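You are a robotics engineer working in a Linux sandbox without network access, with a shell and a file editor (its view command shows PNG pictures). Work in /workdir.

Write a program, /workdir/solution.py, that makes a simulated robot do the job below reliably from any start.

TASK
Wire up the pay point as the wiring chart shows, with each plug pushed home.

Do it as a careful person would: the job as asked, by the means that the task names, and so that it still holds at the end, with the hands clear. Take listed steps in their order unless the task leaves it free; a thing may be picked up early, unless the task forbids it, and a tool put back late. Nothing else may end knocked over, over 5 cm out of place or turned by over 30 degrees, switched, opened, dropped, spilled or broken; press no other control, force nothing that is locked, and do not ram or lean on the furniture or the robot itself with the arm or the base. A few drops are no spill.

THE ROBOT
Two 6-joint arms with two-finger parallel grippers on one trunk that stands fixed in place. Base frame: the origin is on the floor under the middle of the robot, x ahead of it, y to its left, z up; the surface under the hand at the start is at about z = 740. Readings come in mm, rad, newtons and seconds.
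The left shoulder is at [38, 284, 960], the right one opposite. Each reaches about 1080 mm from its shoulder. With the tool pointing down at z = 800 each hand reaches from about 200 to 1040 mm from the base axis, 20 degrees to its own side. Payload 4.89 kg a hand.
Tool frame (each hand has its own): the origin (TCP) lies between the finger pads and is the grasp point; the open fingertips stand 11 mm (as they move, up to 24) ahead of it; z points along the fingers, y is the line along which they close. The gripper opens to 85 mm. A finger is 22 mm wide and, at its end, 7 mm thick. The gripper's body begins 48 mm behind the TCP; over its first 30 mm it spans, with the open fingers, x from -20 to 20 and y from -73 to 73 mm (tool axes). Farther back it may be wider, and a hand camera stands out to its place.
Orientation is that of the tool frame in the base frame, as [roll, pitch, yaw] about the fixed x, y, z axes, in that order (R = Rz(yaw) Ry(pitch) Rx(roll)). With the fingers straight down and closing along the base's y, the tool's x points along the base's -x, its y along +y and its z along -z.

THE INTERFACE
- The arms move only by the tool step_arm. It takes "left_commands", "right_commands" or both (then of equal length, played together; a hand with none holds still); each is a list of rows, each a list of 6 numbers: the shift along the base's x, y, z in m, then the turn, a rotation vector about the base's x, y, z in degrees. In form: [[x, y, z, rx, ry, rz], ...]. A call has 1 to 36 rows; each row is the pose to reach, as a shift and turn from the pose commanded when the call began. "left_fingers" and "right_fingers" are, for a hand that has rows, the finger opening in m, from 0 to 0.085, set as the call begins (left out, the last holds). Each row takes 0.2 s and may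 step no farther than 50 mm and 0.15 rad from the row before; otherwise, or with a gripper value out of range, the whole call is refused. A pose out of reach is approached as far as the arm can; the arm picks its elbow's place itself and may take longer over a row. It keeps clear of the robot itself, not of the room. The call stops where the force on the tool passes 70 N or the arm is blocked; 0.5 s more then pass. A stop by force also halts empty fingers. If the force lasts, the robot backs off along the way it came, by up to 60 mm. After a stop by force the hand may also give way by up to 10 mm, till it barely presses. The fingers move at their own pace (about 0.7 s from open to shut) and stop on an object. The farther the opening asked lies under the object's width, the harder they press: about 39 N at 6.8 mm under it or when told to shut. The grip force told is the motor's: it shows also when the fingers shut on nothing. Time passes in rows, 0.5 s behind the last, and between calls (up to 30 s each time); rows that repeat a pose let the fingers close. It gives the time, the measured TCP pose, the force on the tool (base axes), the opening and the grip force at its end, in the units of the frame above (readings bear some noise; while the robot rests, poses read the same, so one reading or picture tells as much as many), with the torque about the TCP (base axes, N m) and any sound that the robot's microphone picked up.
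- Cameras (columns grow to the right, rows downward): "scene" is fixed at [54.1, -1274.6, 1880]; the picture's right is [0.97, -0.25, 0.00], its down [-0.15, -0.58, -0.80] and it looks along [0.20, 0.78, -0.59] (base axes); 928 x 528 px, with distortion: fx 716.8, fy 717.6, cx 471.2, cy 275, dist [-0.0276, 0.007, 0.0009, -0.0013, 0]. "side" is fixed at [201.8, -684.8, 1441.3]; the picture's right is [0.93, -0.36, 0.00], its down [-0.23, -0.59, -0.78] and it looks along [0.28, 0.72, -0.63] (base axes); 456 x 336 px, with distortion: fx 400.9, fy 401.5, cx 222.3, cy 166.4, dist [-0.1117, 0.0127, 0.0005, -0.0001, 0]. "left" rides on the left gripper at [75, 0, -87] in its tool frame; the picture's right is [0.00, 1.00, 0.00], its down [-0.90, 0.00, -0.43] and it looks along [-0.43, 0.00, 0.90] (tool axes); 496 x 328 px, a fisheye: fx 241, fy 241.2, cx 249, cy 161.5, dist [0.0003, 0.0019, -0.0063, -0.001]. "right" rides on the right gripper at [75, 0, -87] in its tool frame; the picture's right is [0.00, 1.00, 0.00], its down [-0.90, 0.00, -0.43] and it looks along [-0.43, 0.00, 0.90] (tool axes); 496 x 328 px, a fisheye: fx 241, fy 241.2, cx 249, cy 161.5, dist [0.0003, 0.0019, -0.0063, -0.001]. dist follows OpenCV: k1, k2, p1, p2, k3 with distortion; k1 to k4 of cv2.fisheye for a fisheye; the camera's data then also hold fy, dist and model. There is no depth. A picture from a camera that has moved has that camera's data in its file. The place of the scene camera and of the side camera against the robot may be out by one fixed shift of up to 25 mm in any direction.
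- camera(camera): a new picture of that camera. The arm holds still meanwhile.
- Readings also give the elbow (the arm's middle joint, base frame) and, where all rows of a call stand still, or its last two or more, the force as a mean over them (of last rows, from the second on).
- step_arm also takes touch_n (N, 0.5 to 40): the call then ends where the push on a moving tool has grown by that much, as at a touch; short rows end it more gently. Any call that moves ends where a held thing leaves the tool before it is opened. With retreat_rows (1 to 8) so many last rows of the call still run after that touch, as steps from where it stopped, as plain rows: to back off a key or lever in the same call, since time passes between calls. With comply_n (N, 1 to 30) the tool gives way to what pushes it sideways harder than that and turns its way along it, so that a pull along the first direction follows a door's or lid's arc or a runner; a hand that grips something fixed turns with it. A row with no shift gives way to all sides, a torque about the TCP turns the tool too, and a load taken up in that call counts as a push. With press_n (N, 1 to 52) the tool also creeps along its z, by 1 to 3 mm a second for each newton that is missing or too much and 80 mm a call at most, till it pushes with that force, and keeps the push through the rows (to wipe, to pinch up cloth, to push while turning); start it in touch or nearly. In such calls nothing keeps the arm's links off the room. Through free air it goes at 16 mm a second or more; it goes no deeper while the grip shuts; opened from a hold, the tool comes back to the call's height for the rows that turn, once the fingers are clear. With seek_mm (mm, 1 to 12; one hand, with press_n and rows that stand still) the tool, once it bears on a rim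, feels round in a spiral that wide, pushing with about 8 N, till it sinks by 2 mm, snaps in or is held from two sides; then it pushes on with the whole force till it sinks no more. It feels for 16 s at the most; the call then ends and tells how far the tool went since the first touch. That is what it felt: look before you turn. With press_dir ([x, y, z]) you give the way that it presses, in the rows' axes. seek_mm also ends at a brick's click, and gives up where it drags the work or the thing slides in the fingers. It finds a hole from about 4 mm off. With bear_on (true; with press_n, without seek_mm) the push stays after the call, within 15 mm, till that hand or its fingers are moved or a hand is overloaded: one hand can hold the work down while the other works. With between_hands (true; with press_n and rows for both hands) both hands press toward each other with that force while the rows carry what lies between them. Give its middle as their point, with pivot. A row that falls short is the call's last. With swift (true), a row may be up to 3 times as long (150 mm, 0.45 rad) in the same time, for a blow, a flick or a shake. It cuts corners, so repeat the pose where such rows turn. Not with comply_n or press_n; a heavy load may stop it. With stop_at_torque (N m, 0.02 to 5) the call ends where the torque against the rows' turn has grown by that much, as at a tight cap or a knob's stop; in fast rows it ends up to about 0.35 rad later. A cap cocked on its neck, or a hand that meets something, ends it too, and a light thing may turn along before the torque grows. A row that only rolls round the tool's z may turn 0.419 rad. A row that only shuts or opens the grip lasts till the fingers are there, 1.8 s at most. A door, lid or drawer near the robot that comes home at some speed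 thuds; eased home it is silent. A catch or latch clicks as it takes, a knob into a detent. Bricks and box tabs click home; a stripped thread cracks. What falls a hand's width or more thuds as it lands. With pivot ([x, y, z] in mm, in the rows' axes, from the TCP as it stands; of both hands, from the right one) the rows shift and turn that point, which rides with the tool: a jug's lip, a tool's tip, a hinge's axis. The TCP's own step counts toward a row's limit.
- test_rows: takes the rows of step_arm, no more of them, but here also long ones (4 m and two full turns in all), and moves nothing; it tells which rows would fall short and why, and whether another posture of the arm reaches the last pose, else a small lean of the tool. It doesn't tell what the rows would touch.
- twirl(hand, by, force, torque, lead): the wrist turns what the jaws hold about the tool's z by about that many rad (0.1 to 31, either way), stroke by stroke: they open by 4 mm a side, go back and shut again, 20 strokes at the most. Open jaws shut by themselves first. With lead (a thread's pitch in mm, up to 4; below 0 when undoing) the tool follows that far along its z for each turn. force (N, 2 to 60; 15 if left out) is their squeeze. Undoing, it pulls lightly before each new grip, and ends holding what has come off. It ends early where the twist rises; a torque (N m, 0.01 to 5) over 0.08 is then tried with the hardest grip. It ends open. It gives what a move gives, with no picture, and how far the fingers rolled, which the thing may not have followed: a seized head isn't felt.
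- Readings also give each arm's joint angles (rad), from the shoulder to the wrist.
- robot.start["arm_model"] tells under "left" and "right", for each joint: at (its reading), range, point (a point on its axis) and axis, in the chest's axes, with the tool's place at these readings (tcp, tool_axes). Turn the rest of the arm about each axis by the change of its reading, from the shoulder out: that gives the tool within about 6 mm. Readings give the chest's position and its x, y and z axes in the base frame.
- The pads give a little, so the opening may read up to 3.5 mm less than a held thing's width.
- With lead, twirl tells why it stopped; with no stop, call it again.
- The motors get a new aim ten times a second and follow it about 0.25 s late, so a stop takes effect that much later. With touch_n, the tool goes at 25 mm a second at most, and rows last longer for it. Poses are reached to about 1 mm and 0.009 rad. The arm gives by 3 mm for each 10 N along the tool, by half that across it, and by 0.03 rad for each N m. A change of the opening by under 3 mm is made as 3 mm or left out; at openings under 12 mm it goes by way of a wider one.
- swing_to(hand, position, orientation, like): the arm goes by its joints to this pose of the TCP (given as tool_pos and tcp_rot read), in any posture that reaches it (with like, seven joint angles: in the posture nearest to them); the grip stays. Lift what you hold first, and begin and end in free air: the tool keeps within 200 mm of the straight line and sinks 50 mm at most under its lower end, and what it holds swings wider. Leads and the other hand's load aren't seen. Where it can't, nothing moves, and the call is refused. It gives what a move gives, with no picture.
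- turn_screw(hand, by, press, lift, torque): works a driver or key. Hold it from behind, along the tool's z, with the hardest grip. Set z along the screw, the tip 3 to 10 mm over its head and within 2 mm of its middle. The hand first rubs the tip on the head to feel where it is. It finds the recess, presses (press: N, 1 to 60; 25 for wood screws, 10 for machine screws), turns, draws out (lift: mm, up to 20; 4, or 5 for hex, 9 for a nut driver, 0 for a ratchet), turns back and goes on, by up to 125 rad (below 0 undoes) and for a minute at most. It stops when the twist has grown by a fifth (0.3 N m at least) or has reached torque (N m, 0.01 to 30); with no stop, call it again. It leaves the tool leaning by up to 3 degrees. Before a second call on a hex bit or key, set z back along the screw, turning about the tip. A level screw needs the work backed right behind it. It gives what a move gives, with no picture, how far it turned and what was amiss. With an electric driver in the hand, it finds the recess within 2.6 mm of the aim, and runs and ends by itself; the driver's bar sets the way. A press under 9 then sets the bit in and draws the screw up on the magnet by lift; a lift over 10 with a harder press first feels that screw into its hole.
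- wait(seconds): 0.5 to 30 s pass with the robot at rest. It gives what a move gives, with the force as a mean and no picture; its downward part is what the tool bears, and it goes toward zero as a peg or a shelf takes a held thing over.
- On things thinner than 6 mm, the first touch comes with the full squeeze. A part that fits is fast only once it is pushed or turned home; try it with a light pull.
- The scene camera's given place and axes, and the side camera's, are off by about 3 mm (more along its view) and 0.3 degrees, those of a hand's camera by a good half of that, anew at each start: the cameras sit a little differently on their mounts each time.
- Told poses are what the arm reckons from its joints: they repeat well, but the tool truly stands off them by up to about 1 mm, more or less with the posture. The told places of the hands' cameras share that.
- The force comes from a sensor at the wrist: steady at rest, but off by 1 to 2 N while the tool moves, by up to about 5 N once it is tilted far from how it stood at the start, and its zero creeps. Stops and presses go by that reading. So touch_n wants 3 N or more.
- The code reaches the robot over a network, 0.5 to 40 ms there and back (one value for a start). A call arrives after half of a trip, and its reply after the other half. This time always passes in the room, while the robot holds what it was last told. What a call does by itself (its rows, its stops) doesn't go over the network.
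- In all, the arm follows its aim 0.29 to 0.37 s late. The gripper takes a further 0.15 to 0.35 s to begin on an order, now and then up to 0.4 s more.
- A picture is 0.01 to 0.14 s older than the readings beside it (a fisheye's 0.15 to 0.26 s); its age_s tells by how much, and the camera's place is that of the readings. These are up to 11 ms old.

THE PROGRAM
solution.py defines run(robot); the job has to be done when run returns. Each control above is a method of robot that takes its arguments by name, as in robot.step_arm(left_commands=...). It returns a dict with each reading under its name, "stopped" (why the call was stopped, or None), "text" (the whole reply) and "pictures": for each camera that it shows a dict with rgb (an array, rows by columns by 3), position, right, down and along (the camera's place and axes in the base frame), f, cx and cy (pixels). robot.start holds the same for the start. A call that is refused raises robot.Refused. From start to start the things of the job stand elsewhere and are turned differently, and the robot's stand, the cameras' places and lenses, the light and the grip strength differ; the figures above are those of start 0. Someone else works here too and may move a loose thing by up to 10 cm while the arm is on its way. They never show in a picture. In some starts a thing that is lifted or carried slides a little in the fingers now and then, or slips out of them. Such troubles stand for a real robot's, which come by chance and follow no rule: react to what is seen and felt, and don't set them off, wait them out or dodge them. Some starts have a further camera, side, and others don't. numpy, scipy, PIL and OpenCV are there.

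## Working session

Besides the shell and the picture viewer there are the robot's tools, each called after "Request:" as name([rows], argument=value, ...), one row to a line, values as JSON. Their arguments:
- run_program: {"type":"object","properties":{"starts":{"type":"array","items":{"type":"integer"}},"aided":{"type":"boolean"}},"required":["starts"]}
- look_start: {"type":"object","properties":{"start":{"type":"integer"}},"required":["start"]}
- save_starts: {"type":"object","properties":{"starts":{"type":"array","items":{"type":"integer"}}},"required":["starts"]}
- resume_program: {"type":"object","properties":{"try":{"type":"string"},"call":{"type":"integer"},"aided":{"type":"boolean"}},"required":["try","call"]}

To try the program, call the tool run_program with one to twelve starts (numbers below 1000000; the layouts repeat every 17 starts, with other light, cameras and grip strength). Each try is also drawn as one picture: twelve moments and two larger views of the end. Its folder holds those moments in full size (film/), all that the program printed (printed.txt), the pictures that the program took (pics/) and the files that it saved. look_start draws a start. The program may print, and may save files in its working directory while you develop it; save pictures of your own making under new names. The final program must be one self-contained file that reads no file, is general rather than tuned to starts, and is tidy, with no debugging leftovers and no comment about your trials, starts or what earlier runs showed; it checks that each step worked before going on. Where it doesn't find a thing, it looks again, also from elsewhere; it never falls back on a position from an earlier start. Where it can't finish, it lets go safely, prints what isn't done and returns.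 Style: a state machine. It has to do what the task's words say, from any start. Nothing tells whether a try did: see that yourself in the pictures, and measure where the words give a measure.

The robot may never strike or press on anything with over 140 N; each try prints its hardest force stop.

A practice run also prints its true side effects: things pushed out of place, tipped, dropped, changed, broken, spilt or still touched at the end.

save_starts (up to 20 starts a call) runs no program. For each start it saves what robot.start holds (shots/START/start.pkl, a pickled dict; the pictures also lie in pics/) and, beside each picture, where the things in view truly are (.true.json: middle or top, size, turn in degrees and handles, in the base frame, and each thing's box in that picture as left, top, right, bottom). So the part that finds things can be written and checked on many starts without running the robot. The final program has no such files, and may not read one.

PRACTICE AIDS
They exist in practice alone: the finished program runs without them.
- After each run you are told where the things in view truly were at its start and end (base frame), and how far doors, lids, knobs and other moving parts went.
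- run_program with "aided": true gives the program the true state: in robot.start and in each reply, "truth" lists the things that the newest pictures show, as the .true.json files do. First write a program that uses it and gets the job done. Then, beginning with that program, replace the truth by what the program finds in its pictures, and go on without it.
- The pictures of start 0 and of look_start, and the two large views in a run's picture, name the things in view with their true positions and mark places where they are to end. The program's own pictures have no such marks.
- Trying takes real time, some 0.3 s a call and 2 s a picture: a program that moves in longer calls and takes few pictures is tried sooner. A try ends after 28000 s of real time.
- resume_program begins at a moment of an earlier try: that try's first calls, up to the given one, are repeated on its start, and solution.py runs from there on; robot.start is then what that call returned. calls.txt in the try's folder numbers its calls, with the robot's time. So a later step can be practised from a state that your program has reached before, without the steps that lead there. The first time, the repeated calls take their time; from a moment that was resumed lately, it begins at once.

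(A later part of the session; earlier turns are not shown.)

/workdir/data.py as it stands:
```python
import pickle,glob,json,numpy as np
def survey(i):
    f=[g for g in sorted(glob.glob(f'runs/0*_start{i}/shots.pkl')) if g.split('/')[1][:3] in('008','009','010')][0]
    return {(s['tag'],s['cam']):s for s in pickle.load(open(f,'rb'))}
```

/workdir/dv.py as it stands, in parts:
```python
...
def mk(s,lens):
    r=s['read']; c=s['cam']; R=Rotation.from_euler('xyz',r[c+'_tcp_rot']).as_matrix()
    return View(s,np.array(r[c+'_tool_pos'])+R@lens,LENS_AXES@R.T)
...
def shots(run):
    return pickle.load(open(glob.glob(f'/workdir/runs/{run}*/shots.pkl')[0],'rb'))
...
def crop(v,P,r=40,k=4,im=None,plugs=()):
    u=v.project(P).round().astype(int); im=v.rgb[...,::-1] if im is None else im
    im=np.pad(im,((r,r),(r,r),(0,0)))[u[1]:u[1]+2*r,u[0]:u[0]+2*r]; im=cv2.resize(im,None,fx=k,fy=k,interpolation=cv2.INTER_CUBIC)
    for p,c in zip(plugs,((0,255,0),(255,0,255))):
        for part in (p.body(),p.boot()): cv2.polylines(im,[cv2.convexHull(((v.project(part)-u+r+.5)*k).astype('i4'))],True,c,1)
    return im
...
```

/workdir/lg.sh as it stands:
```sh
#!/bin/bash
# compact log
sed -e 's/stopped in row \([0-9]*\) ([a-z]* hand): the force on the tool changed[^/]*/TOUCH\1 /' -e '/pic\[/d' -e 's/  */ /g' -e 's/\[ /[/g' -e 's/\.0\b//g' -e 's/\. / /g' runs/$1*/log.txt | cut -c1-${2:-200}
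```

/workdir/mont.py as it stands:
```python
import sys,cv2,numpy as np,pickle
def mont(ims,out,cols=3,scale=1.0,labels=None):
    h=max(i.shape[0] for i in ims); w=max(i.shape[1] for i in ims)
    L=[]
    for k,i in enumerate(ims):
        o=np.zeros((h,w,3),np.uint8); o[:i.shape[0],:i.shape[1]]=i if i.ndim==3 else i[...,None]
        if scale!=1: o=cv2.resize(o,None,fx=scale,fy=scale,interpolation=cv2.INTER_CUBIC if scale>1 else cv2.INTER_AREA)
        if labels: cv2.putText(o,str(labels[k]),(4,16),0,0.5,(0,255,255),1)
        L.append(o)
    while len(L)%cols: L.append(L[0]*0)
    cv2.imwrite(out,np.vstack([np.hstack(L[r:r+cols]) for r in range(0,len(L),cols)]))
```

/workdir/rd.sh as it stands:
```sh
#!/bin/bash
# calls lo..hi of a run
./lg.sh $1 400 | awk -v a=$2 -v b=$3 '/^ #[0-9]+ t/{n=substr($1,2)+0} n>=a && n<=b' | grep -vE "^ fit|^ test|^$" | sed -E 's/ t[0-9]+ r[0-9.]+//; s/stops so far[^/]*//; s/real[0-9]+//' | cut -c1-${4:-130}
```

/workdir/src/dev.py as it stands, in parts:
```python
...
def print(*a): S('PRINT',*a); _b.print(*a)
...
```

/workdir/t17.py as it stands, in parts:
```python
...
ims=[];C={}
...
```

```bash
cd /workdir && ./rd.sh 024_start46 216 240 210; grep -n "fit 1 False white" runs/024_start46/log.txt | tail -6 | cut -c1-160; python - <<'E'
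from dv import *
SH=shots('024_start46'); ims=[]
for s in SH:
    if s['tag'] in('inspect',) or (s['tag']=='insert' and 215<s['n']<225):
        v=mk(s,s['lens']); P=np.array([483,72,782.])
        if np.linalg.norm(v.origin-P)<340:
            ims.append(crop(v,P,60,3)); print(s['n'],[(t['centre'],t['yaw'],t['tilt']) for t in s['truth'] if t['name']=='white plug'])
mont(ims,'v/a.png',4)
E
```

```text
 #216 l 3 [291.1 26.6 741.9] [-80 11.9 -0.5] F [0 0 -0.] w 33.3 ([292, 27, 746], -170, 90) 
 #217 l 2 [291.1 26.7 742 ] [-80 11.9 -0.5] F [0 0 -0.] w 16.8 ([291, 27, 746], -170, 90) 
>> w16.8 z2
== carry t406 
 #219 l 24 [453.4 72.4 778.3] [0 11.7 0.3] F [-1 0 1.] w 17.2 ([453, 73, 782], -90, 90) 
>> inhand(-1,0.6,-0.3) 0,0
== insert t418 
 #221 l 6 [470.1 71.5 778 ] [-0 12.1 0.1] F [-0 0 0.] w 17.2 ([470, 72, 782], -90, 90) 
 #222 l 13 [477.3 71.7 777.9] [-0 12.2 0.1] F [-0 -0 0.] w 17.2 ([477, 72, 782], -90, 90) TOUCH6 
 #223 l 21 [481.3 72.1 777.9] [-0 12.2 -0.3] F [-3 1 -2.] w 16.8 ([481, 72, 782], -90, 91) TOUCH11 
 #224 l 6 [481.6 72.1 777.8] [-0.1 12.3 -0.1] F [-27 2 6.] w 16.8 ([481, 72, 782], -90, 91) 
 #225 l 6 [481.8 72.1 777.5] [-0.1 12.7 -0.1] F [-29 3 13.] w 16.8 ([481, 72, 781], -90, 91) 
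 #226 l 6 [481.7 72.1 777.7] [-0.1 12.3 -0.1] F [-27 2 6.] w 16.8 ([481, 72, 782], -90, 91) 
 #227 l 6 [481.7 72 777.8] [-0.1 11.8 -0 ] F [-27 2 0.] w 16.8 ([481, 72, 782], -90, 91) 
 #228 l 6 [481.6 72.2 778.1] [-0.1 11.4 0 ] F [-28 -0 -4.] w 16.8 ([481, 72, 782], -90, 90) 
 #229 l 6 [481.6 72.2 778.3] [-0.1 11 0 ] F [-27 -2 -12.] w 16.8 ([481, 72, 782], -90, 90) 
 #230 l 21 [485.7 71.8 780 ] [-0.3 10.3 0.4] F [-8 2 3.] w 16.8 ([481, 72, 784], -90, 86) heard: snap / TOUCH13 
>> ins 30 SW SW SW SW SW SW 40*
>> z2,-4
== release t439 
 #231 l 2 [485 71.8 779.6] [-0.3 10.4 0.3] F [-2 -1 -2.] w 26.7 ([480, 72, 780], -90, 94) 
 #233 l 7 [480.1 71.9 833.3] [-0.2 10.2 -0.2] F [-0 0 -1.] w 26.4 
== find t445 
 #234 l 10 [333.5 193.9 1020.3] [0 0.1 0 ] F [1 0 0.] w 84.8 heard: pop
>> HEARD find #234 ['heard: pop']
 #235 both 10 [334.1 195.4 1020.2] [0 0.1 0 ] F [0 -0 0.] w 84.8 
>> 
#233 t450 yellow (290,142,-70) 1.2 ->hub 
== examine t450 
 #238 r 10 [340.1 -440.4 1170.1] [0 0 0.1] F [-0 -0 0.] w 85.1 
 #240 l 7 [314.5 189.5 824.3] [0 0.1 0 ] F [0 0 0.] w 84.8 
271:   fit 1 False white [352.1  13.2 748.8] [-91.  -13.3  -5.6] 0.79 err(0.3,-0.8,-0.9) 1 pitch-14
355:   fit 1 False white [291.7  25.  746. ] [-79.8  -0.   -0. ] 0.85 err(0.5,-0.7,-0.0) 0 pitch0
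437:   fit 1 False white [484.7 228.3 782. ] [1.5 0.  0. ] 0.77 err(0.2,-1.8,-0.0) 1 pitch1
439:   fit 1 False white [481.2  71.8 782. ] [-3.1  0.   0. ] 0.83 err(-0.3,-1.1,2.0) -0 pitch6
798:   fit 1 False white [484.5 228.3 782. ] [2. 0. 0.] 0.78 err(-0.1,-1.7,-0.0) 2 pitch1
800:   fit 1 False white [483.9  72.7 782. ] [-6.  0.  0.] 0.81 err(2.5,-0.9,2.0) -0 pitch6
220 [([453.0, 73.0, 782.0], -90.0, 90), ([483.0, 230.0, 782.0], -90.0, 91)]
265 [([480.0, 73.0, 780.0], -93.0, 96), ([483.0, 230.0, 782.0], -90.0, 91)]
268 [([480.0, 73.0, 780.0], -93.0, 96), ([483.0, 230.0, 782.0], -90.0, 91)]
480 [([480.0, 74.0, 780.0], -96.0, 96), ([483.0, 230.0, 782.0], -90.0, 91)]
483 [([480.0, 74.0, 780.0], -96.0, 96), ([483.0, 230.0, 782.0], -90.0, 91)]
```

View /workdir/v/a.png

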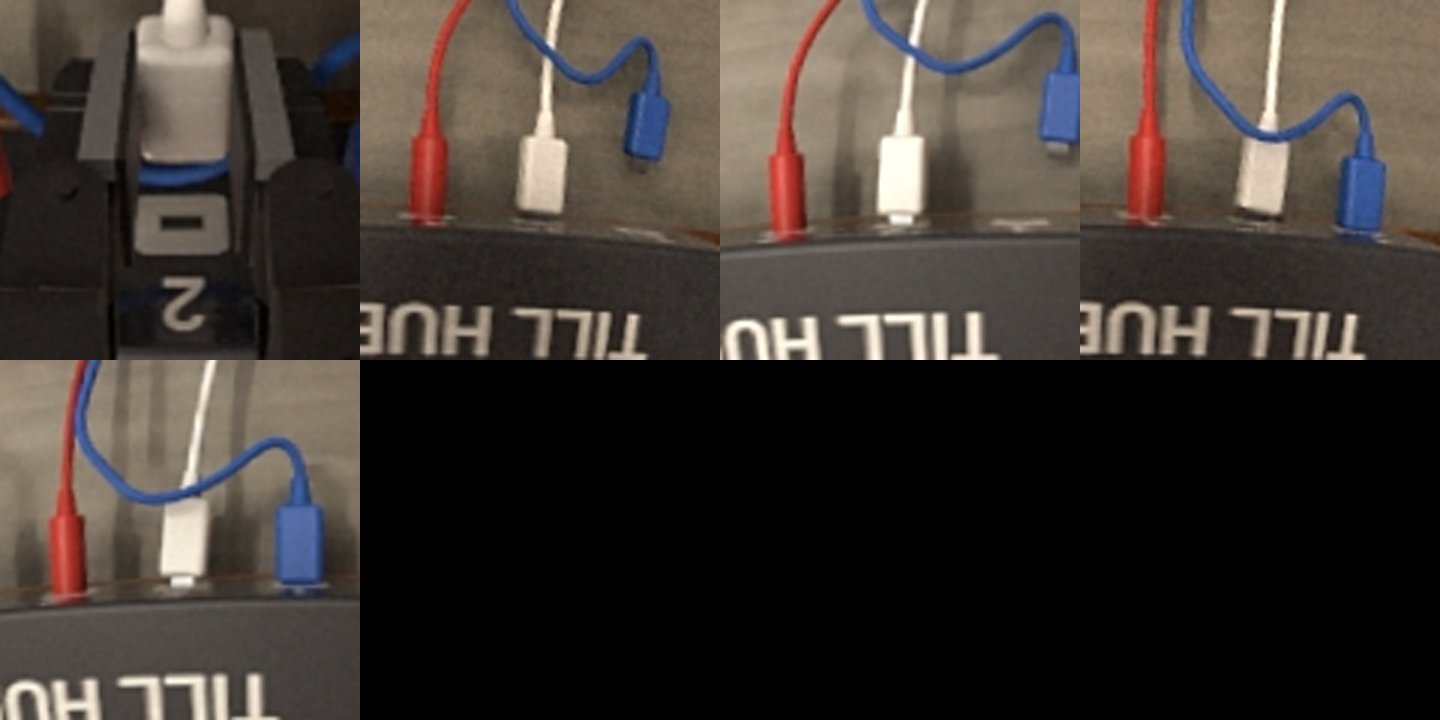

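```bash
cd /workdir && ls && wc -l src/* && cat build.sh && cat src/p0*.py src/p1*.py
```

```text
__pycache__
build.sh
cal.py
data.py
dv.py
e1.py
e2.py
e3.py
e4.py
e5.py
e6.py
ed.py
ex.py
exp_carry.py
exp_reach.py
geo.py
lg.sh
lib0.py
mk3.py
mkexp.sh
mont.py
ov.py
pics
r11.pkl
r14.pkl
rd.sh
res.py
runs
sc.py
shots
sm.py
solution.py
sq.py
src
src_v14
src_v15
src_v20
start0
t1.py
t10.py
t11.py
t12.py
t13.py
t14.py
t15.py
t16.py
t17.py
t18.py
t2.py
t3.py
t4.py
t5.py
t6.py
t7.py
t8.py
t9.py
tri015.pkl
unit.py
v
   87 src/dev.py
   50 src/p0.py
   79 src/p1.py
  232 src/p2.py
  280 src/p3.py
  181 src/p4.py
  308 src/p5.py
  556 src/p6.py
   18 src/stress.py
 1791 total
#!/bin/bash
cd /workdir; cat src/p[0-9].py > solution.py; [ "$1" = final ] || cat src/dev.py >> solution.py; python -m py_compile solution.py
"""Wire up the pay point as its wiring chart shows.

Lengths are in mm, angles in degrees, forces in newtons, places in the base frame.
"""
import functools
import itertools
import re
from collections import Counter
from dataclasses import dataclass, field, replace

import cv2
import numpy as np
from scipy import ndimage
from scipy.optimize import least_squares
from scipy.spatial.transform import Rotation

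TABLE = 740.0
X, Y, Z = np.eye(3)

# The gripper and its camera, in the tool frame.
FINGERTIP = 24.8
FULLY_OPEN = 85.0
LENS = np.array([75.0, 0.0, -87.0])
LENS_AXES = np.array([[0, 1, 0], [-0.9029, 0, -0.4299], [-0.4299, 0, 0.9029]])


class Trouble(Exception):
    """A step did not work."""


def turn(axis, degrees):
    return Rotation.from_euler(axis, degrees, degrees=True).as_matrix()


def bearing(degrees):
    return np.array([np.cos(np.radians(degrees)), np.sin(np.radians(degrees)), 0.0])


def wrap(degrees):
    return (degrees + 180.0) % 360.0 - 180.0


def unit(vector):
    return vector / np.linalg.norm(vector, axis=-1, keepdims=True)


def frame(heading, pitch=0.0, roll=0.0):
    """Axes ahead, left and up of a thing that is turned, rolled and then raised at its nose."""
    return turn("z", heading) @ turn("x", roll) @ turn("y", -pitch)


# ---------------------------------------------------------------- pictures

class View:
    """A hand camera's fisheye picture and the place from which it was taken."""

    def __init__(self, picture, origin, axes):
        self.rgb = picture["rgb"]
        self.origin, self.axes = np.asarray(origin, float), np.asarray(axes, float)
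        self.focal = np.array([picture["f"], picture.get("fy", picture["f"])])
        self.centre = np.array([picture["cx"], picture["cy"]])
        self.series = np.r_[np.asarray(picture.get("dist", [0] * 4), float)[3::-1], 1.0]

    def project(self, points):
        local = (np.asarray(points, float) - self.origin) @ self.axes.T
        radius = np.hypot(local[..., 0], local[..., 1]) + 1e-9
        angle = np.arctan2(radius, local[..., 2])
        bent = angle * np.polyval(self.series, np.minimum(angle, 1.4) ** 2)
        return local[..., :2] * (bent / radius)[..., None] * self.focal + self.centre

    def ray(self, pixels):
        flat = (np.asarray(pixels, float) - self.centre) / self.focal
        angle = bent = np.linalg.norm(flat, axis=-1, keepdims=True) + 1e-9
        for _ in range(6):
            angle = bent / np.polyval(self.series, angle ** 2)
        return np.concatenate([flat / bent * np.sin(angle), np.cos(angle)], -1) @ self.axes

    def sample(self, points, image=None):
        """The picture at a grid of places; black where it doesn't show them."""
        pixels = self.project(points).astype(np.float32)
        image = self.rgb if image is None else image
        return cv2.remap(image, pixels[..., 0], pixels[..., 1], cv2.INTER_LINEAR)


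def grid(corner, across, down, columns, rows):
    return (np.asarray(corner, float) + np.arange(columns)[None, :, None] * np.asarray(across)
            + np.arange(rows)[:, None, None] * np.asarray(down))


def triangulate(origins, points):
    """The place nearest to the sight lines from the origins through the points."""
    across = [np.eye(3) - np.outer(d, d) for d in unit(np.asarray(points) - origins)]
    return np.linalg.solve(sum(across), sum(a @ o for a, o in zip(across, origins)))


def chroma(rgb):
    """Per pixel: log red/green, log blue/green and log green."""
    logs = np.log(cv2.GaussianBlur(rgb.astype(np.float32), (0, 0), 0.6) + 6)
    return np.stack([logs[..., 0] - logs[..., 1], logs[..., 2] - logs[..., 1], logs[..., 1]], -1)


def locate_lens(picture):
    """Where the camera sits in the tool frame, from the outline of the wide open fingers."""
    points, outward = [], []
    for side in (1, -1):
        for edge, normal in (([[11, side * y, 7.1] for y in np.linspace(44, 48, 4)], Z),
                             ([[x, side * 42.5, 9.8] for x in np.linspace(-6, 6, 7)], -side * Y),
                             ([[-11, side * 42.5, z] for z in np.linspace(-21, 3, 7)], -side * Y)):
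            points += edge
            outward += [normal] * len(edge)
    points, outward = np.array(points, float), np.array(outward)
    grey = ndimage.gaussian_filter(picture["rgb"].mean(2), 0.7)
    lens = LENS
    for reach in (9, 4, 4):
        view = View(picture, lens, LENS_AXES)
        pixels = view.project(points)
        normals = unit(view.project(points + outward) - pixels)
        steps = np.arange(-reach, reach + 0.1, 0.25)
        lines = pixels[:, None] + steps[None, :, None] * normals[:, None]
        slope = np.gradient(ndimage.map_coordinates(grey, [lines[..., 1], lines[..., 0]]), axis=1)
        weight = np.clip(slope - 0.6 * slope.max(1, keepdims=True), 1e-9, None)
        edges = pixels + ((weight * steps).sum(1) / weight.sum(1))[:, None] * normals
        fit = least_squares(
            lambda at: ((View(picture, at, LENS_AXES).project(points) - edges) * normals).sum(1),
            lens, loss="soft_l1", f_scale=0.5)
        lens = fit.x
    trusted = np.median(np.abs(fit.fun)) < 0.8 and np.linalg.norm(lens - LENS) < 8
    return lens if trusted else LENS
```

```bash
cd /workdir && cat src/p4*.py src/p5*.py
```

```text
# ---------------------------------------------------------------- the hands

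@dataclass(frozen=True, eq=False)
class Pose:
    """The middle between the shut fingertips, and how the hand stands.

    Heading is the way that its camera faces, tilt how far the fingers are swung that way.
    """
    tip: np.ndarray
    heading: float = 0.0
    tilt: float = 0.0
    roll: float = 0.0

    @property
    def axes(self):
        return frame(self.heading, self.tilt, self.roll) * [-1, 1, -1]

    @property
    def tcp(self):
        return self.tip - FINGERTIP * self.axes[:, 2]

    @property
    def angles(self):
        return np.array([self.heading, self.tilt, self.roll])

    def shifted(self, by):
        return replace(self, tip=self.tip + by)

    @property
    def height(self):
        return self.tip[2] - TABLE

    def at_height(self, height):
        return replace(self, tip=np.r_[self.tip[:2], TABLE + height])

    def on_table(self, opening):
        """The pose moved along the fingers till the lowest corner of their tips is on the table."""
        lowest = np.abs(self.axes[2, :2]) @ [11, opening / 2 + 7]
        return self.drawn_back((self.height - lowest) / self.axes[2, 2])

    def drawn_back(self, by):
        return self.shifted(-by * self.axes[:, 2])

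    def row_to(self, other):
        twist = Rotation.from_matrix(other.axes @ self.axes.T).as_rotvec(degrees=True)
        return [float(value) for value in (*(other.tcp - self.tcp) / 1000, *twist)]


def steps_through(poses, step):
    """The poses from the first on through the others, at most a step or 7.5 degrees apart."""
    steps = []
    for a, b in zip(poses, poses[1:]):
        count = int(np.ceil(max(np.linalg.norm(b.tcp - a.tcp) / step,
                                np.linalg.norm(b.angles - a.angles) / 7.5, 0.5)))
        steps += [Pose(a.tip + (b.tip - a.tip) * share, *(a.angles + (b.angles - a.angles) * share))
                  for share in np.arange(1, count + 1) / count]
    return steps


def finger_order(opening):
    return float(np.clip(opening, 0, FULLY_OPEN)) / 1000


class Rig:
    """The robot, its newest readings, and the sounds that it has heard."""

    def __init__(self, robot):
        self.robot, self.readings, self.heard = robot, robot.start, Counter()
        self.hands = (Hand(self, "left", 1), Hand(self, "right", -1))

    def step(self, **arguments):
        try:
            self.readings = self.robot.step_arm(**arguments)
        except self.robot.Refused as refusal:
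            raise Trouble(f"a move was refused: {refusal}") from refusal
        for line in self.readings["text"].splitlines():
            if line.startswith("heard"):
                self.heard.update(re.findall(r"snap|pop", line))
        return self.readings["stopped"]

    def move(self, routes, openings=None, step=42.0, settle=2, **options):
        """Leads the hands through their poses together; False if a force stopped them."""
        starts = {hand: hand.pose for hand in routes}
        steps = {hand: steps_through([starts[hand], *poses], step) for hand, poses in routes.items()}
        count = max(map(len, steps.values())) + settle
        for first in range(0, count, 24):
            arguments = dict(options)
            for hand, poses in steps.items():
                part = [poses[min(i, len(poses) - 1)] for i in range(first, min(first + 24, count))]
                arguments[hand.name + "_commands"] = [starts[hand].row_to(pose) for pose in part]
                starts[hand] = part[-1]
                if first == 0 and hand in (openings or {}):
                    arguments[hand.name + "_fingers"] = finger_order(openings[hand])
            if self.step(**arguments):
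                return False
        return True


class Hand:
    def __init__(self, rig, name, side):
        self.rig, self.name, self.side, self.lens = rig, name, side, LENS

    def read(self, what):
        return np.array(self.rig.readings[f"{self.name}_{what}"], float)

    @property
    def opening(self):
        return float(self.read("gripper_width"))

    @property
    def pose(self):
        axes = Rotation.from_euler("xyz", self.read("tcp_rot")).as_matrix()
        heading, roll, dip = Rotation.from_matrix(axes * [-1, 1, -1]).as_euler("ZXY", degrees=True)
        joints = np.degrees(self.read("joint angles"))
        wound = self.side * (joints[-1] - joints[0])
        return Pose(self.read("tool_pos") + FINGERTIP * axes[:, 2], wound + wrap(heading - wound),
                    -dip, roll)

    def holds(self, width):
        return -1.8 < self.opening - width < 2.2

    def picture(self):
        return self.rig.robot.camera(camera=self.name)["pictures"][self.name]

    def view(self, picture=None):
        pose = self.pose
        return View(picture or self.picture(), pose.tcp + pose.axes @ self.lens,
                    LENS_AXES @ pose.axes.T)

    def move(self, *poses, opening=None, **options):
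        return self.rig.move({self: poses}, None if opening is None else {self: opening}, **options)

    def go(self, *poses, **options):
        """A move that has to arrive."""
        if not self.move(*poses, **options) or np.linalg.norm(self.pose.tip - poses[-1].tip) > 8:
            raise Trouble(f"the {self.name} hand did not get where it was sent")

    def lead(self, poses, force):
        """Leads a held plug through the poses; False, and a little way back, if it is held up."""
        steps = steps_through([self.pose, *poses], 10)
        if self.move(*poses, step=20, touch_n=force):
            return True
        reached = np.argmin([np.linalg.norm(step.tcp - self.pose.tcp) for step in steps])
        self.move(*steps[max(reached - 3, 0):reached + 1][::-1], step=10)
        return False

    def grip(self, opening):
        self.rig.step(**{self.name + "_commands": [[0.0] * 6] * 2,
                         self.name + "_fingers": finger_order(opening)})

    def touch(self, pose):
        """Goes slowly toward the pose, till it meets something."""
        self.move(pose, step=2, settle=0, touch_n=4)

    def push(self, line, way, force):
        """Pushes along the line through a pose up to this force, making up for the arm's sag."""
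        start = line.shifted(way * ((self.pose.tip - line.tip) @ way))
        loaded = replace(start.shifted(16 * way + 1.1 * Z), tilt=start.tilt + 1.5)
        self.move(start, loaded, loaded.shifted(24 * way), step=2, settle=0, touch_n=force)

    def feel_round(self, way, point):
        """Feels for a hole with the held thing's point, given from the TCP."""
        self.rig.step(**{self.name + "_commands": [[0.0] * 6] * 5}, press_n=9, seek_mm=4,
                      press_dir=way.tolist(), pivot=point.tolist())

    def sway(self, by, way, force):
        """Keeps up a push while the hand is shifted across it."""
        self.move(self.pose.shifted(by), step=0.75, press_n=force, press_dir=way.tolist())

    def reaches(self, poses):
        start = self.pose
        steps = steps_through([start, *poses], 60)
        chosen = np.unique(np.linspace(0, len(steps) - 1, 36).round().astype(int))
        rows = [start.row_to(steps[i]) for i in chosen]
        try:
            reply = self.rig.robot.test_rows(**{self.name + "_commands": rows})
        except self.rig.robot.Refused:
            return False
        return "fall short" not in reply["text"]



# ---------------------------------------------------------------- room for the hand

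HOVER, CARRY, LOOK, TRAVEL = 45.0, 70.0, 85.0, 175.0
GRIP_TILT, GRIP_DEPTH, OVER_CORDS = 12.0, 17.0, 4.3
LEAD_SPAN, SHORT_TRAIL = 430.0, 65.0


def cramped(places):
    """How far places lie within the zones before the shoulders in which an arm can't work."""
    return np.maximum(400 - places[..., 0], 0) * np.clip((np.abs(places[..., 1]) - 170) / 80, 0, 1)


def hand_outline(opening):
    """Points on the outside of the gripper and its camera, in the tool's axes from the fingertips."""
    half = opening / 2
    sections = ((0, 11, half + 7), (6, 11, half + 13), (30, 11, half + 13), (45, 14, half + 30),
                (70, 18.5, half * 0.6 + 46), (95, 18.5, 64 + half / 5), (120, 30, 60), (200, 45, 45))
    backs, thick, wide = np.array(sections).T
    back, x, y = np.meshgrid(np.r_[0:100:6, 120, 160, 200], (-1, 0, 1), (-1, 1))
    points = np.stack([x * np.interp(back, backs, thick), y * np.interp(back, backs, wide), -back], -1)
    return np.vstack([points.reshape(-1, 3), *itertools.product((-57, 60, 95), (-24, 24), (-104, -144))])


class Station:
    """The pay point: where it stands, which lead goes where, and the room that it leaves a hand."""

    def __init__(self, front, sockets, depth):
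        self.front, self.sockets, self.depth = front, sockets, depth
        self.middle = np.mean([socket.place for socket in sockets if socket.on_hub], 0)

    def place(self, before, aside, height):
        place = self.middle - before * self.front.inward + aside * self.front.left
        return np.r_[place[:2], TABLE + height]

    def aside(self, places):
        return (places - self.middle) @ self.front.left

    def empty(self, colour=None):
        return [socket for socket in self.sockets
                if not socket.filled and colour in (None, socket.colour)]

    def filled(self, colour=None):
        return [socket for socket in self.sockets
                if socket.filled and colour in (None, socket.colour)]

    def seated_plug(self, socket):
        return Plug(socket.colour, socket.shape,
                    socket.place - self.front.inward * socket.shape.length / 2, self.front.heading)

    def seat_pose(self, socket, plug, pose):
        """Where the hand stands when the plug, taken off the table at this pose, is home."""
        reach = (plug.along(plug.shape.length / 2) - pose.tip) @ frame(pose.heading, plug.pitch)
        tip = socket.place - self.front.inward * reach[0] - Z * reach[2]
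        return Pose(tip, self.front.heading, pose.tilt - plug.pitch)

    def room(self, pose, opening):
        """The least gap between the hand and the devices, their plank and the plugs in them."""
        points = pose.tip + hand_outline(opening) @ pose.axes.T
        distance, height = self.front.distance(points), points[:, 2] - TABLE
        over_hub = np.abs(self.aside(points)) < 110
        gaps = [np.maximum(distance, height - np.where(over_hub, HUB_HEIGHT, DEVICE_HEIGHT)),
                np.maximum(distance + 34, height - SIGN_HEIGHT), np.maximum(distance - 6, height - 12)]
        for socket in self.filled():
            local = np.abs((points - socket.place) @ frame(self.front.heading))
            gaps.append((local - [48, 9, 8]).max(1))
        return np.min(gaps)

    def way_is_clear(self, poses, opening):
        return all(self.room(pose, opening) > 2 for pose in steps_through(poses, 12))

    def within(self, pose, nearest, farthest=np.inf):
        """The pose, shifted to lie between these distances from the devices."""
        distance = self.front.distance(pose.tip)
        return pose.shifted(self.front.inward * (distance - np.clip(distance, nearest, farthest)))

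    def rake_pose(self, plug):
        """Where shut fingertips stand to draw a plug away from the devices; None without room."""
        pose = Pose(plug.centre + (plug.shape.width / 2 + 12) * self.front.inward, self.front.heading, 20)
        pose = self.within(pose, 18).at_height(6)
        return pose if self.way_is_clear([pose.drawn_back(HOVER), pose.drawn_back(8)], 0) else None

    def free_route(self, start, end, opening):
        """Poses that lead an empty hand to the end, over whatever lies or stands between."""
        if min(start.height, end.height) >= CARRY and self.way_is_clear([start, end], opening):
            return [end]
        for height in (LOOK, TRAVEL):
            route = [start.at_height(max(height, start.height)), end.at_height(max(height, end.height))]
            if self.way_is_clear(route, opening):
                break
        return route + [end]

    def carry_route(self, start, end):
        """Poses that lead a plug to the end, along a lane that is clear of the plugs in place."""
        route = []
        if self.front.distance(start.tip) < 80:
            route = [start.at_height(max(start.height, 15))]
            route.append(self.within(route[0], 80))
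        route.append((route or [start])[-1].at_height(max(start.height, CARRY)))
        for lane in (90, 130, 170, 210):
            ends = [self.within(replace(pose, roll=0.0), lane, self.depth - 70)
                    for pose in (route[-1], end.at_height(CARRY))]
            if self.way_is_clear(ends, FLAT.width):
                break
        return route + ends + [end]


# ---------------------------------------------------------------- loose plugs

def loose_plugs(views, station, colour):
    """The likely plugs of a lead that lie on the table, best first."""
    shape, plugs = station.empty(colour)[0].shape, []
    seated = [station.seated_plug(socket).along(-back)
              for socket in station.filled(colour) for back in (5, 32)]
    depth = station.depth + 20
    for view in views:
        for plug in spot_plugs(view, colour, shape, station.place(depth / 2, 0, 0), depth, 1240):
            sight = unit(plug.centre - view.origin)
            if station.front.distance(plug.centre) < station.depth + 6 and all(
                    np.linalg.norm(np.cross(sight, place - view.origin)) > 20 for place in seated):
                plugs.append(plug)
    kept = []
    for plug in sorted(plugs, key=lambda plug: -plug.score):
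        if not any(other.takes_up(plug.centre) for other in kept):
            kept.append(plug)
    return kept


def hidden_plugs(views, station, colour):
    """Stand-ins for plugs where a cord runs out of sight, over the table's edge or the plank."""
    shape, front, plugs = station.empty(colour)[0].shape, station.front, []
    for before, onto_table in ((station.depth - 10, front.heading), (45, front.heading + 180)):
        places = np.array([[station.place(before, aside, CORD_RADIUS) for aside in range(-600, 600)]])
        shown = [ndimage.maximum_filter(clutter([view], places, [colour]), 5) for view in views]
        labels, count = ndimage.label(np.mean(shown, 0) > 0.45)
        for number in range(1, count + 1):
            place = places[labels == number].mean(0)
            heading = cord_heading(views, colour, place, onto_table, 80)
            if heading is not None and all(np.linalg.norm(socket.place - place) > 70
                                           for socket in station.filled(colour)):
                centre = place - bearing(heading) * (shape.length / 2 + 3)
                plugs.append(Plug(colour, shape, centre, wrap(heading + 180)))
    return plugs


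def is_covered(views, plug, colours):
    """Whether another lead of these colours lies on or close beside the plug's body."""
    places = table_patch(plug.centre, 60, 60, CORD_RADIUS)
    near = np.abs((places - plug.centre) @ plug.axes)[..., :2] < [12, 16]
    others = [colour for colour in colours if colour != plug.colour]
    return clutter(views, places, others, plug)[near.all(-1)].sum() > 6


def may_fall(views, station, plugs):
    """Whether a lead that no socket holds hangs over the table's edge, with its plugs near it."""
    colour = plugs[0].colour
    edge = np.array([[station.place(station.depth - 5, aside, CORD_RADIUS) for aside in range(-600, 600)]])
    margin = np.mean([station.depth - station.front.distance(plug.centre) for plug in plugs])
    return not station.filled(colour) and margin < 85 and clutter(views, edge, [colour]).sum() > 3


def swing_risk(station, plug, mate, socket):
    """How badly the lead's other plug may land: a cord that is unrolled swings it outward."""
    apart = mate.centre - plug.centre
    unrolled = (socket.place - plug.centre) @ bearing(plug.heading)
    swing = np.clip(unrolled - 80, 30, 150) if np.linalg.norm(apart) < 120 else 30
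    before = station.front.distance(mate.centre + swing * unit(apart))
    return max(before - station.depth + 64, 0) / 12 + max(50 - before, 0) / 50


def free_places(views, station, plug, others, used, clearance):
    """Spots near the plug with bare table round them, the best first.

    From them its cord misses the other plugs and reaches the socket that holds its other end.
    """
    places = table_patch(station.place(station.depth / 2, 0, 0), station.depth, 940, CORD_RADIUS)
    bare = ndimage.distance_transform_edt(~clutter(views, places)) * MAP_STEP
    before = station.front.distance(places)

    def away_from(place):
        return np.linalg.norm((places - place)[..., :2], axis=-1)

    cost = np.maximum(clearance - bare, 0) / 5 + away_from(plug.centre) / 80
    cost += cramped(places) / 15
    cost += np.maximum(95 - before, 0) / 40 + 100 * ((before < 70) | (before > station.depth - 80))
    cost += sum(2.0 * (away_from(place) < 40) for place in used)
    for other in others:
        ahead, aside, _ = np.moveaxis((places - other.centre) @ frame(plug.heading), -1, 0)
        cost += 1.5 * ((ahead > 0) & (ahead < 140) & (np.abs(aside) < 28))
    for socket in station.filled():
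        cost += 5 * (away_from(socket.place) < 95)
    for socket in station.filled(plug.colour):
        cost += np.maximum(away_from(socket.place) - LEAD_SPAN, 0) / 10
    for _ in range(6):
        place = places[np.unravel_index(cost.argmin(), cost.shape)]
        cost += 50 * (away_from(place) < 60)
        yield place


# ---------------------------------------------------------------- grips

@dataclass(frozen=True, eq=False)
class Grip:
    """A way to take up a plug, by its body or its cord; a ready one also serves to plug it in."""
    pose: Pose
    opening: float
    trail: float = 0.0          # how much cord lies between the fingers and the plug's body
    over_cords: bool = False    # the fingertips stay above cords that lie on the table
    ready: bool = False
    back_out: np.ndarray = field(default_factory=lambda: np.zeros(3))
    cost: float = 0.0

    @property
    def on_body(self):
        return self.trail == 0


def grip_sites(plug, cord):
    """Place, heading, thickness, trail and cost of each site on the plug's body and on its cord."""
    shape, sites = plug.shape, []
    if plug.score > 0:
        sites = [(plug.along(shape.length / 2 - GRIP_DEPTH + ahead), plug.heading, shape.width, 0,
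                  abs(ahead) / 10) for ahead in (0, 3, -3, -6, 9, 15)]
    for number, (place, heading) in list(enumerate(cord))[1::2]:
        trail = 8 + 5 * number + 150 * (plug.score == 0)
        sites.append((place, heading, 2 * CORD_RADIUS, trail, 2 + number / 16 + (trail > SHORT_TRAIL)))
    return sites


def obstacles(views, plug, cord):
    """The places round a plug, each at its greatest height, where the views agree on a lead.

    The plug itself and its own cord don't count.
    """
    known = np.array([plug.centre] + [place for place, _ in cord])
    table = table_patch((known.min(0) + known.max(0)) / 2, *np.ptp(known, axis=0)[:2] + 160, 0)
    foreign = np.ones((*table.shape[:2], len(COLOURS)), bool)
    for place, heading in cord:
        beside = (np.abs((table - place) @ frame(heading))[..., :2] > [9, 5.5]).any(-1)
        foreign[..., COLOURS.index(plug.colour)] &= beside
    leads = [np.dstack([lead_image(view, colour, plug) for colour in COLOURS]) for view in views]
    sights = [(view.usable & ~stencil(view, plug.parts(), 1)).astype(np.uint8) for view in views]
    tops = np.zeros(table.shape[:2])
    for height in (2, 6, 11, 16, 21, 26, 31, 36, 41):
        places = table + height * Z
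        shown = np.array([view.sample(places, lead) > 1 for view, lead in zip(views, leads)]) & foreign
        unseen = np.array([view.sample(places, sight) == 0 for view, sight in zip(views, sights)])
        agreed = (shown | unseen[..., None]).all(0) & (shown.sum(0) > np.digitize(height, (8, 18)))
        tops[agreed.any(-1)] = height
    return (table + tops[..., None] * Z)[tops > 0]


def room_behind(taken, place, heading, width):
    """How far shut fingers can be drawn back along the table before they meet a cord."""
    along, aside, _ = ((taken - place) @ frame(heading)).T
    in_way = np.sort(-along[(along < -5) & (np.abs(aside) < width / 2 + 10)])
    return max(in_way[3] - 12, 0) if len(in_way) > 3 else np.inf


def best_opening(taken, place, heading, width):
    """How crowded the table is under the fingers, and the opening for which that holds."""
    along, aside, _ = np.abs((taken - place) @ frame(heading)).T
    return min((tight + np.sum((along < 12.5) & (aside < width / 2 + spare + 8)) / 5, width + 2 * spare)
               for spare, tight in ((8, 0.0), (5.5, 0.3), (3.5, 0.7)))


def hand_poses(station, place, heading, opening, leans):
    """The poses with these tilts and rolls in which the open hand has room at a place."""
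    for flip, (tilt, roll) in itertools.product((0, 180), leans):
        pose = Pose(place, wrap(heading + flip), tilt, roll)
        pose = max(pose.on_table(opening), pose.drawn_back(-12), key=lambda pose: pose.height)
        if min(station.room(pose.drawn_back(by), opening) for by in (0, 20, HOVER)) > 1.5:
            yield pose


def grips_for(plug, station, views):
    """The grips for which the hand has room, those for which the fingers find bare table first."""
    cord = follow_cord(views, plug, 220)
    low = obstacles(views, plug, cord)
    low = low[station.front.distance(low) < station.depth - 3]
    high = low[low[:, 2] > TABLE + 8]
    across = low[plug.takes_up(low) & (np.abs((low - plug.centre) @ frame(plug.heading)[:, 1]) < 7)]
    ready_tilt = GRIP_TILT + max(plug.pitch, 0)
    sure = plug.shape is not ON_EDGE and plug.score > 0.72 and plug.raised < 10 and abs(plug.pitch) < 16
    grips = []
    for place, heading, width, trail, site_cost in grip_sites(plug, cord):
        on_body = trail == 0
        covered = np.sum((across - place) @ bearing(heading) > 0) > 5 or plug.score == 0
        wanted = covered * (30 if on_body else 50)
        free = min(room_behind(low, place, heading, width), wanted)
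        back_out, hampered = -free * bearing(heading), (wanted - free) / 50
        crowding, opening = best_opening(low, place, heading, width)
        if crowding < 2 and station.front.distance(place) < station.depth:
            rolled = list(itertools.product((0, ready_tilt, 24), (6, -6, 12, -12, 17, -17)))
            for leans, spread in (([(0, 0), (ready_tilt, 0), (24, 0)], opening),
                                  (rolled if on_body else rolled[:2], min(opening, width + 11))):
                for pose in hand_poses(station, place, heading, spread, leans):
                    ready = (on_body and sure and site_cost < 0.7 and abs(pose.roll) <= 12
                             and pose.tilt == ready_tilt and abs(wrap(pose.heading - heading)) < 90)
                    cost = site_cost + hampered + crowding + abs(pose.roll) / 12 + pose.tilt / 24
                    grips.append(Grip(pose, spread, trail, False, ready, back_out, cost))
        if on_body:
            crowding, opening = best_opening(high, place, heading, width)
            cost = site_cost + hampered + 0.8 + (crowding if crowding < 2 else 5 + crowding / 5)
            grips += [Grip(pose, opening, trail, True, False, back_out, cost)
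                      for pose in hand_poses(station, place, heading, opening, [(0, 0)])]
    return sorted(grips, key=lambda grip: grip.cost + abs(grip.pose.heading) / 360)
```

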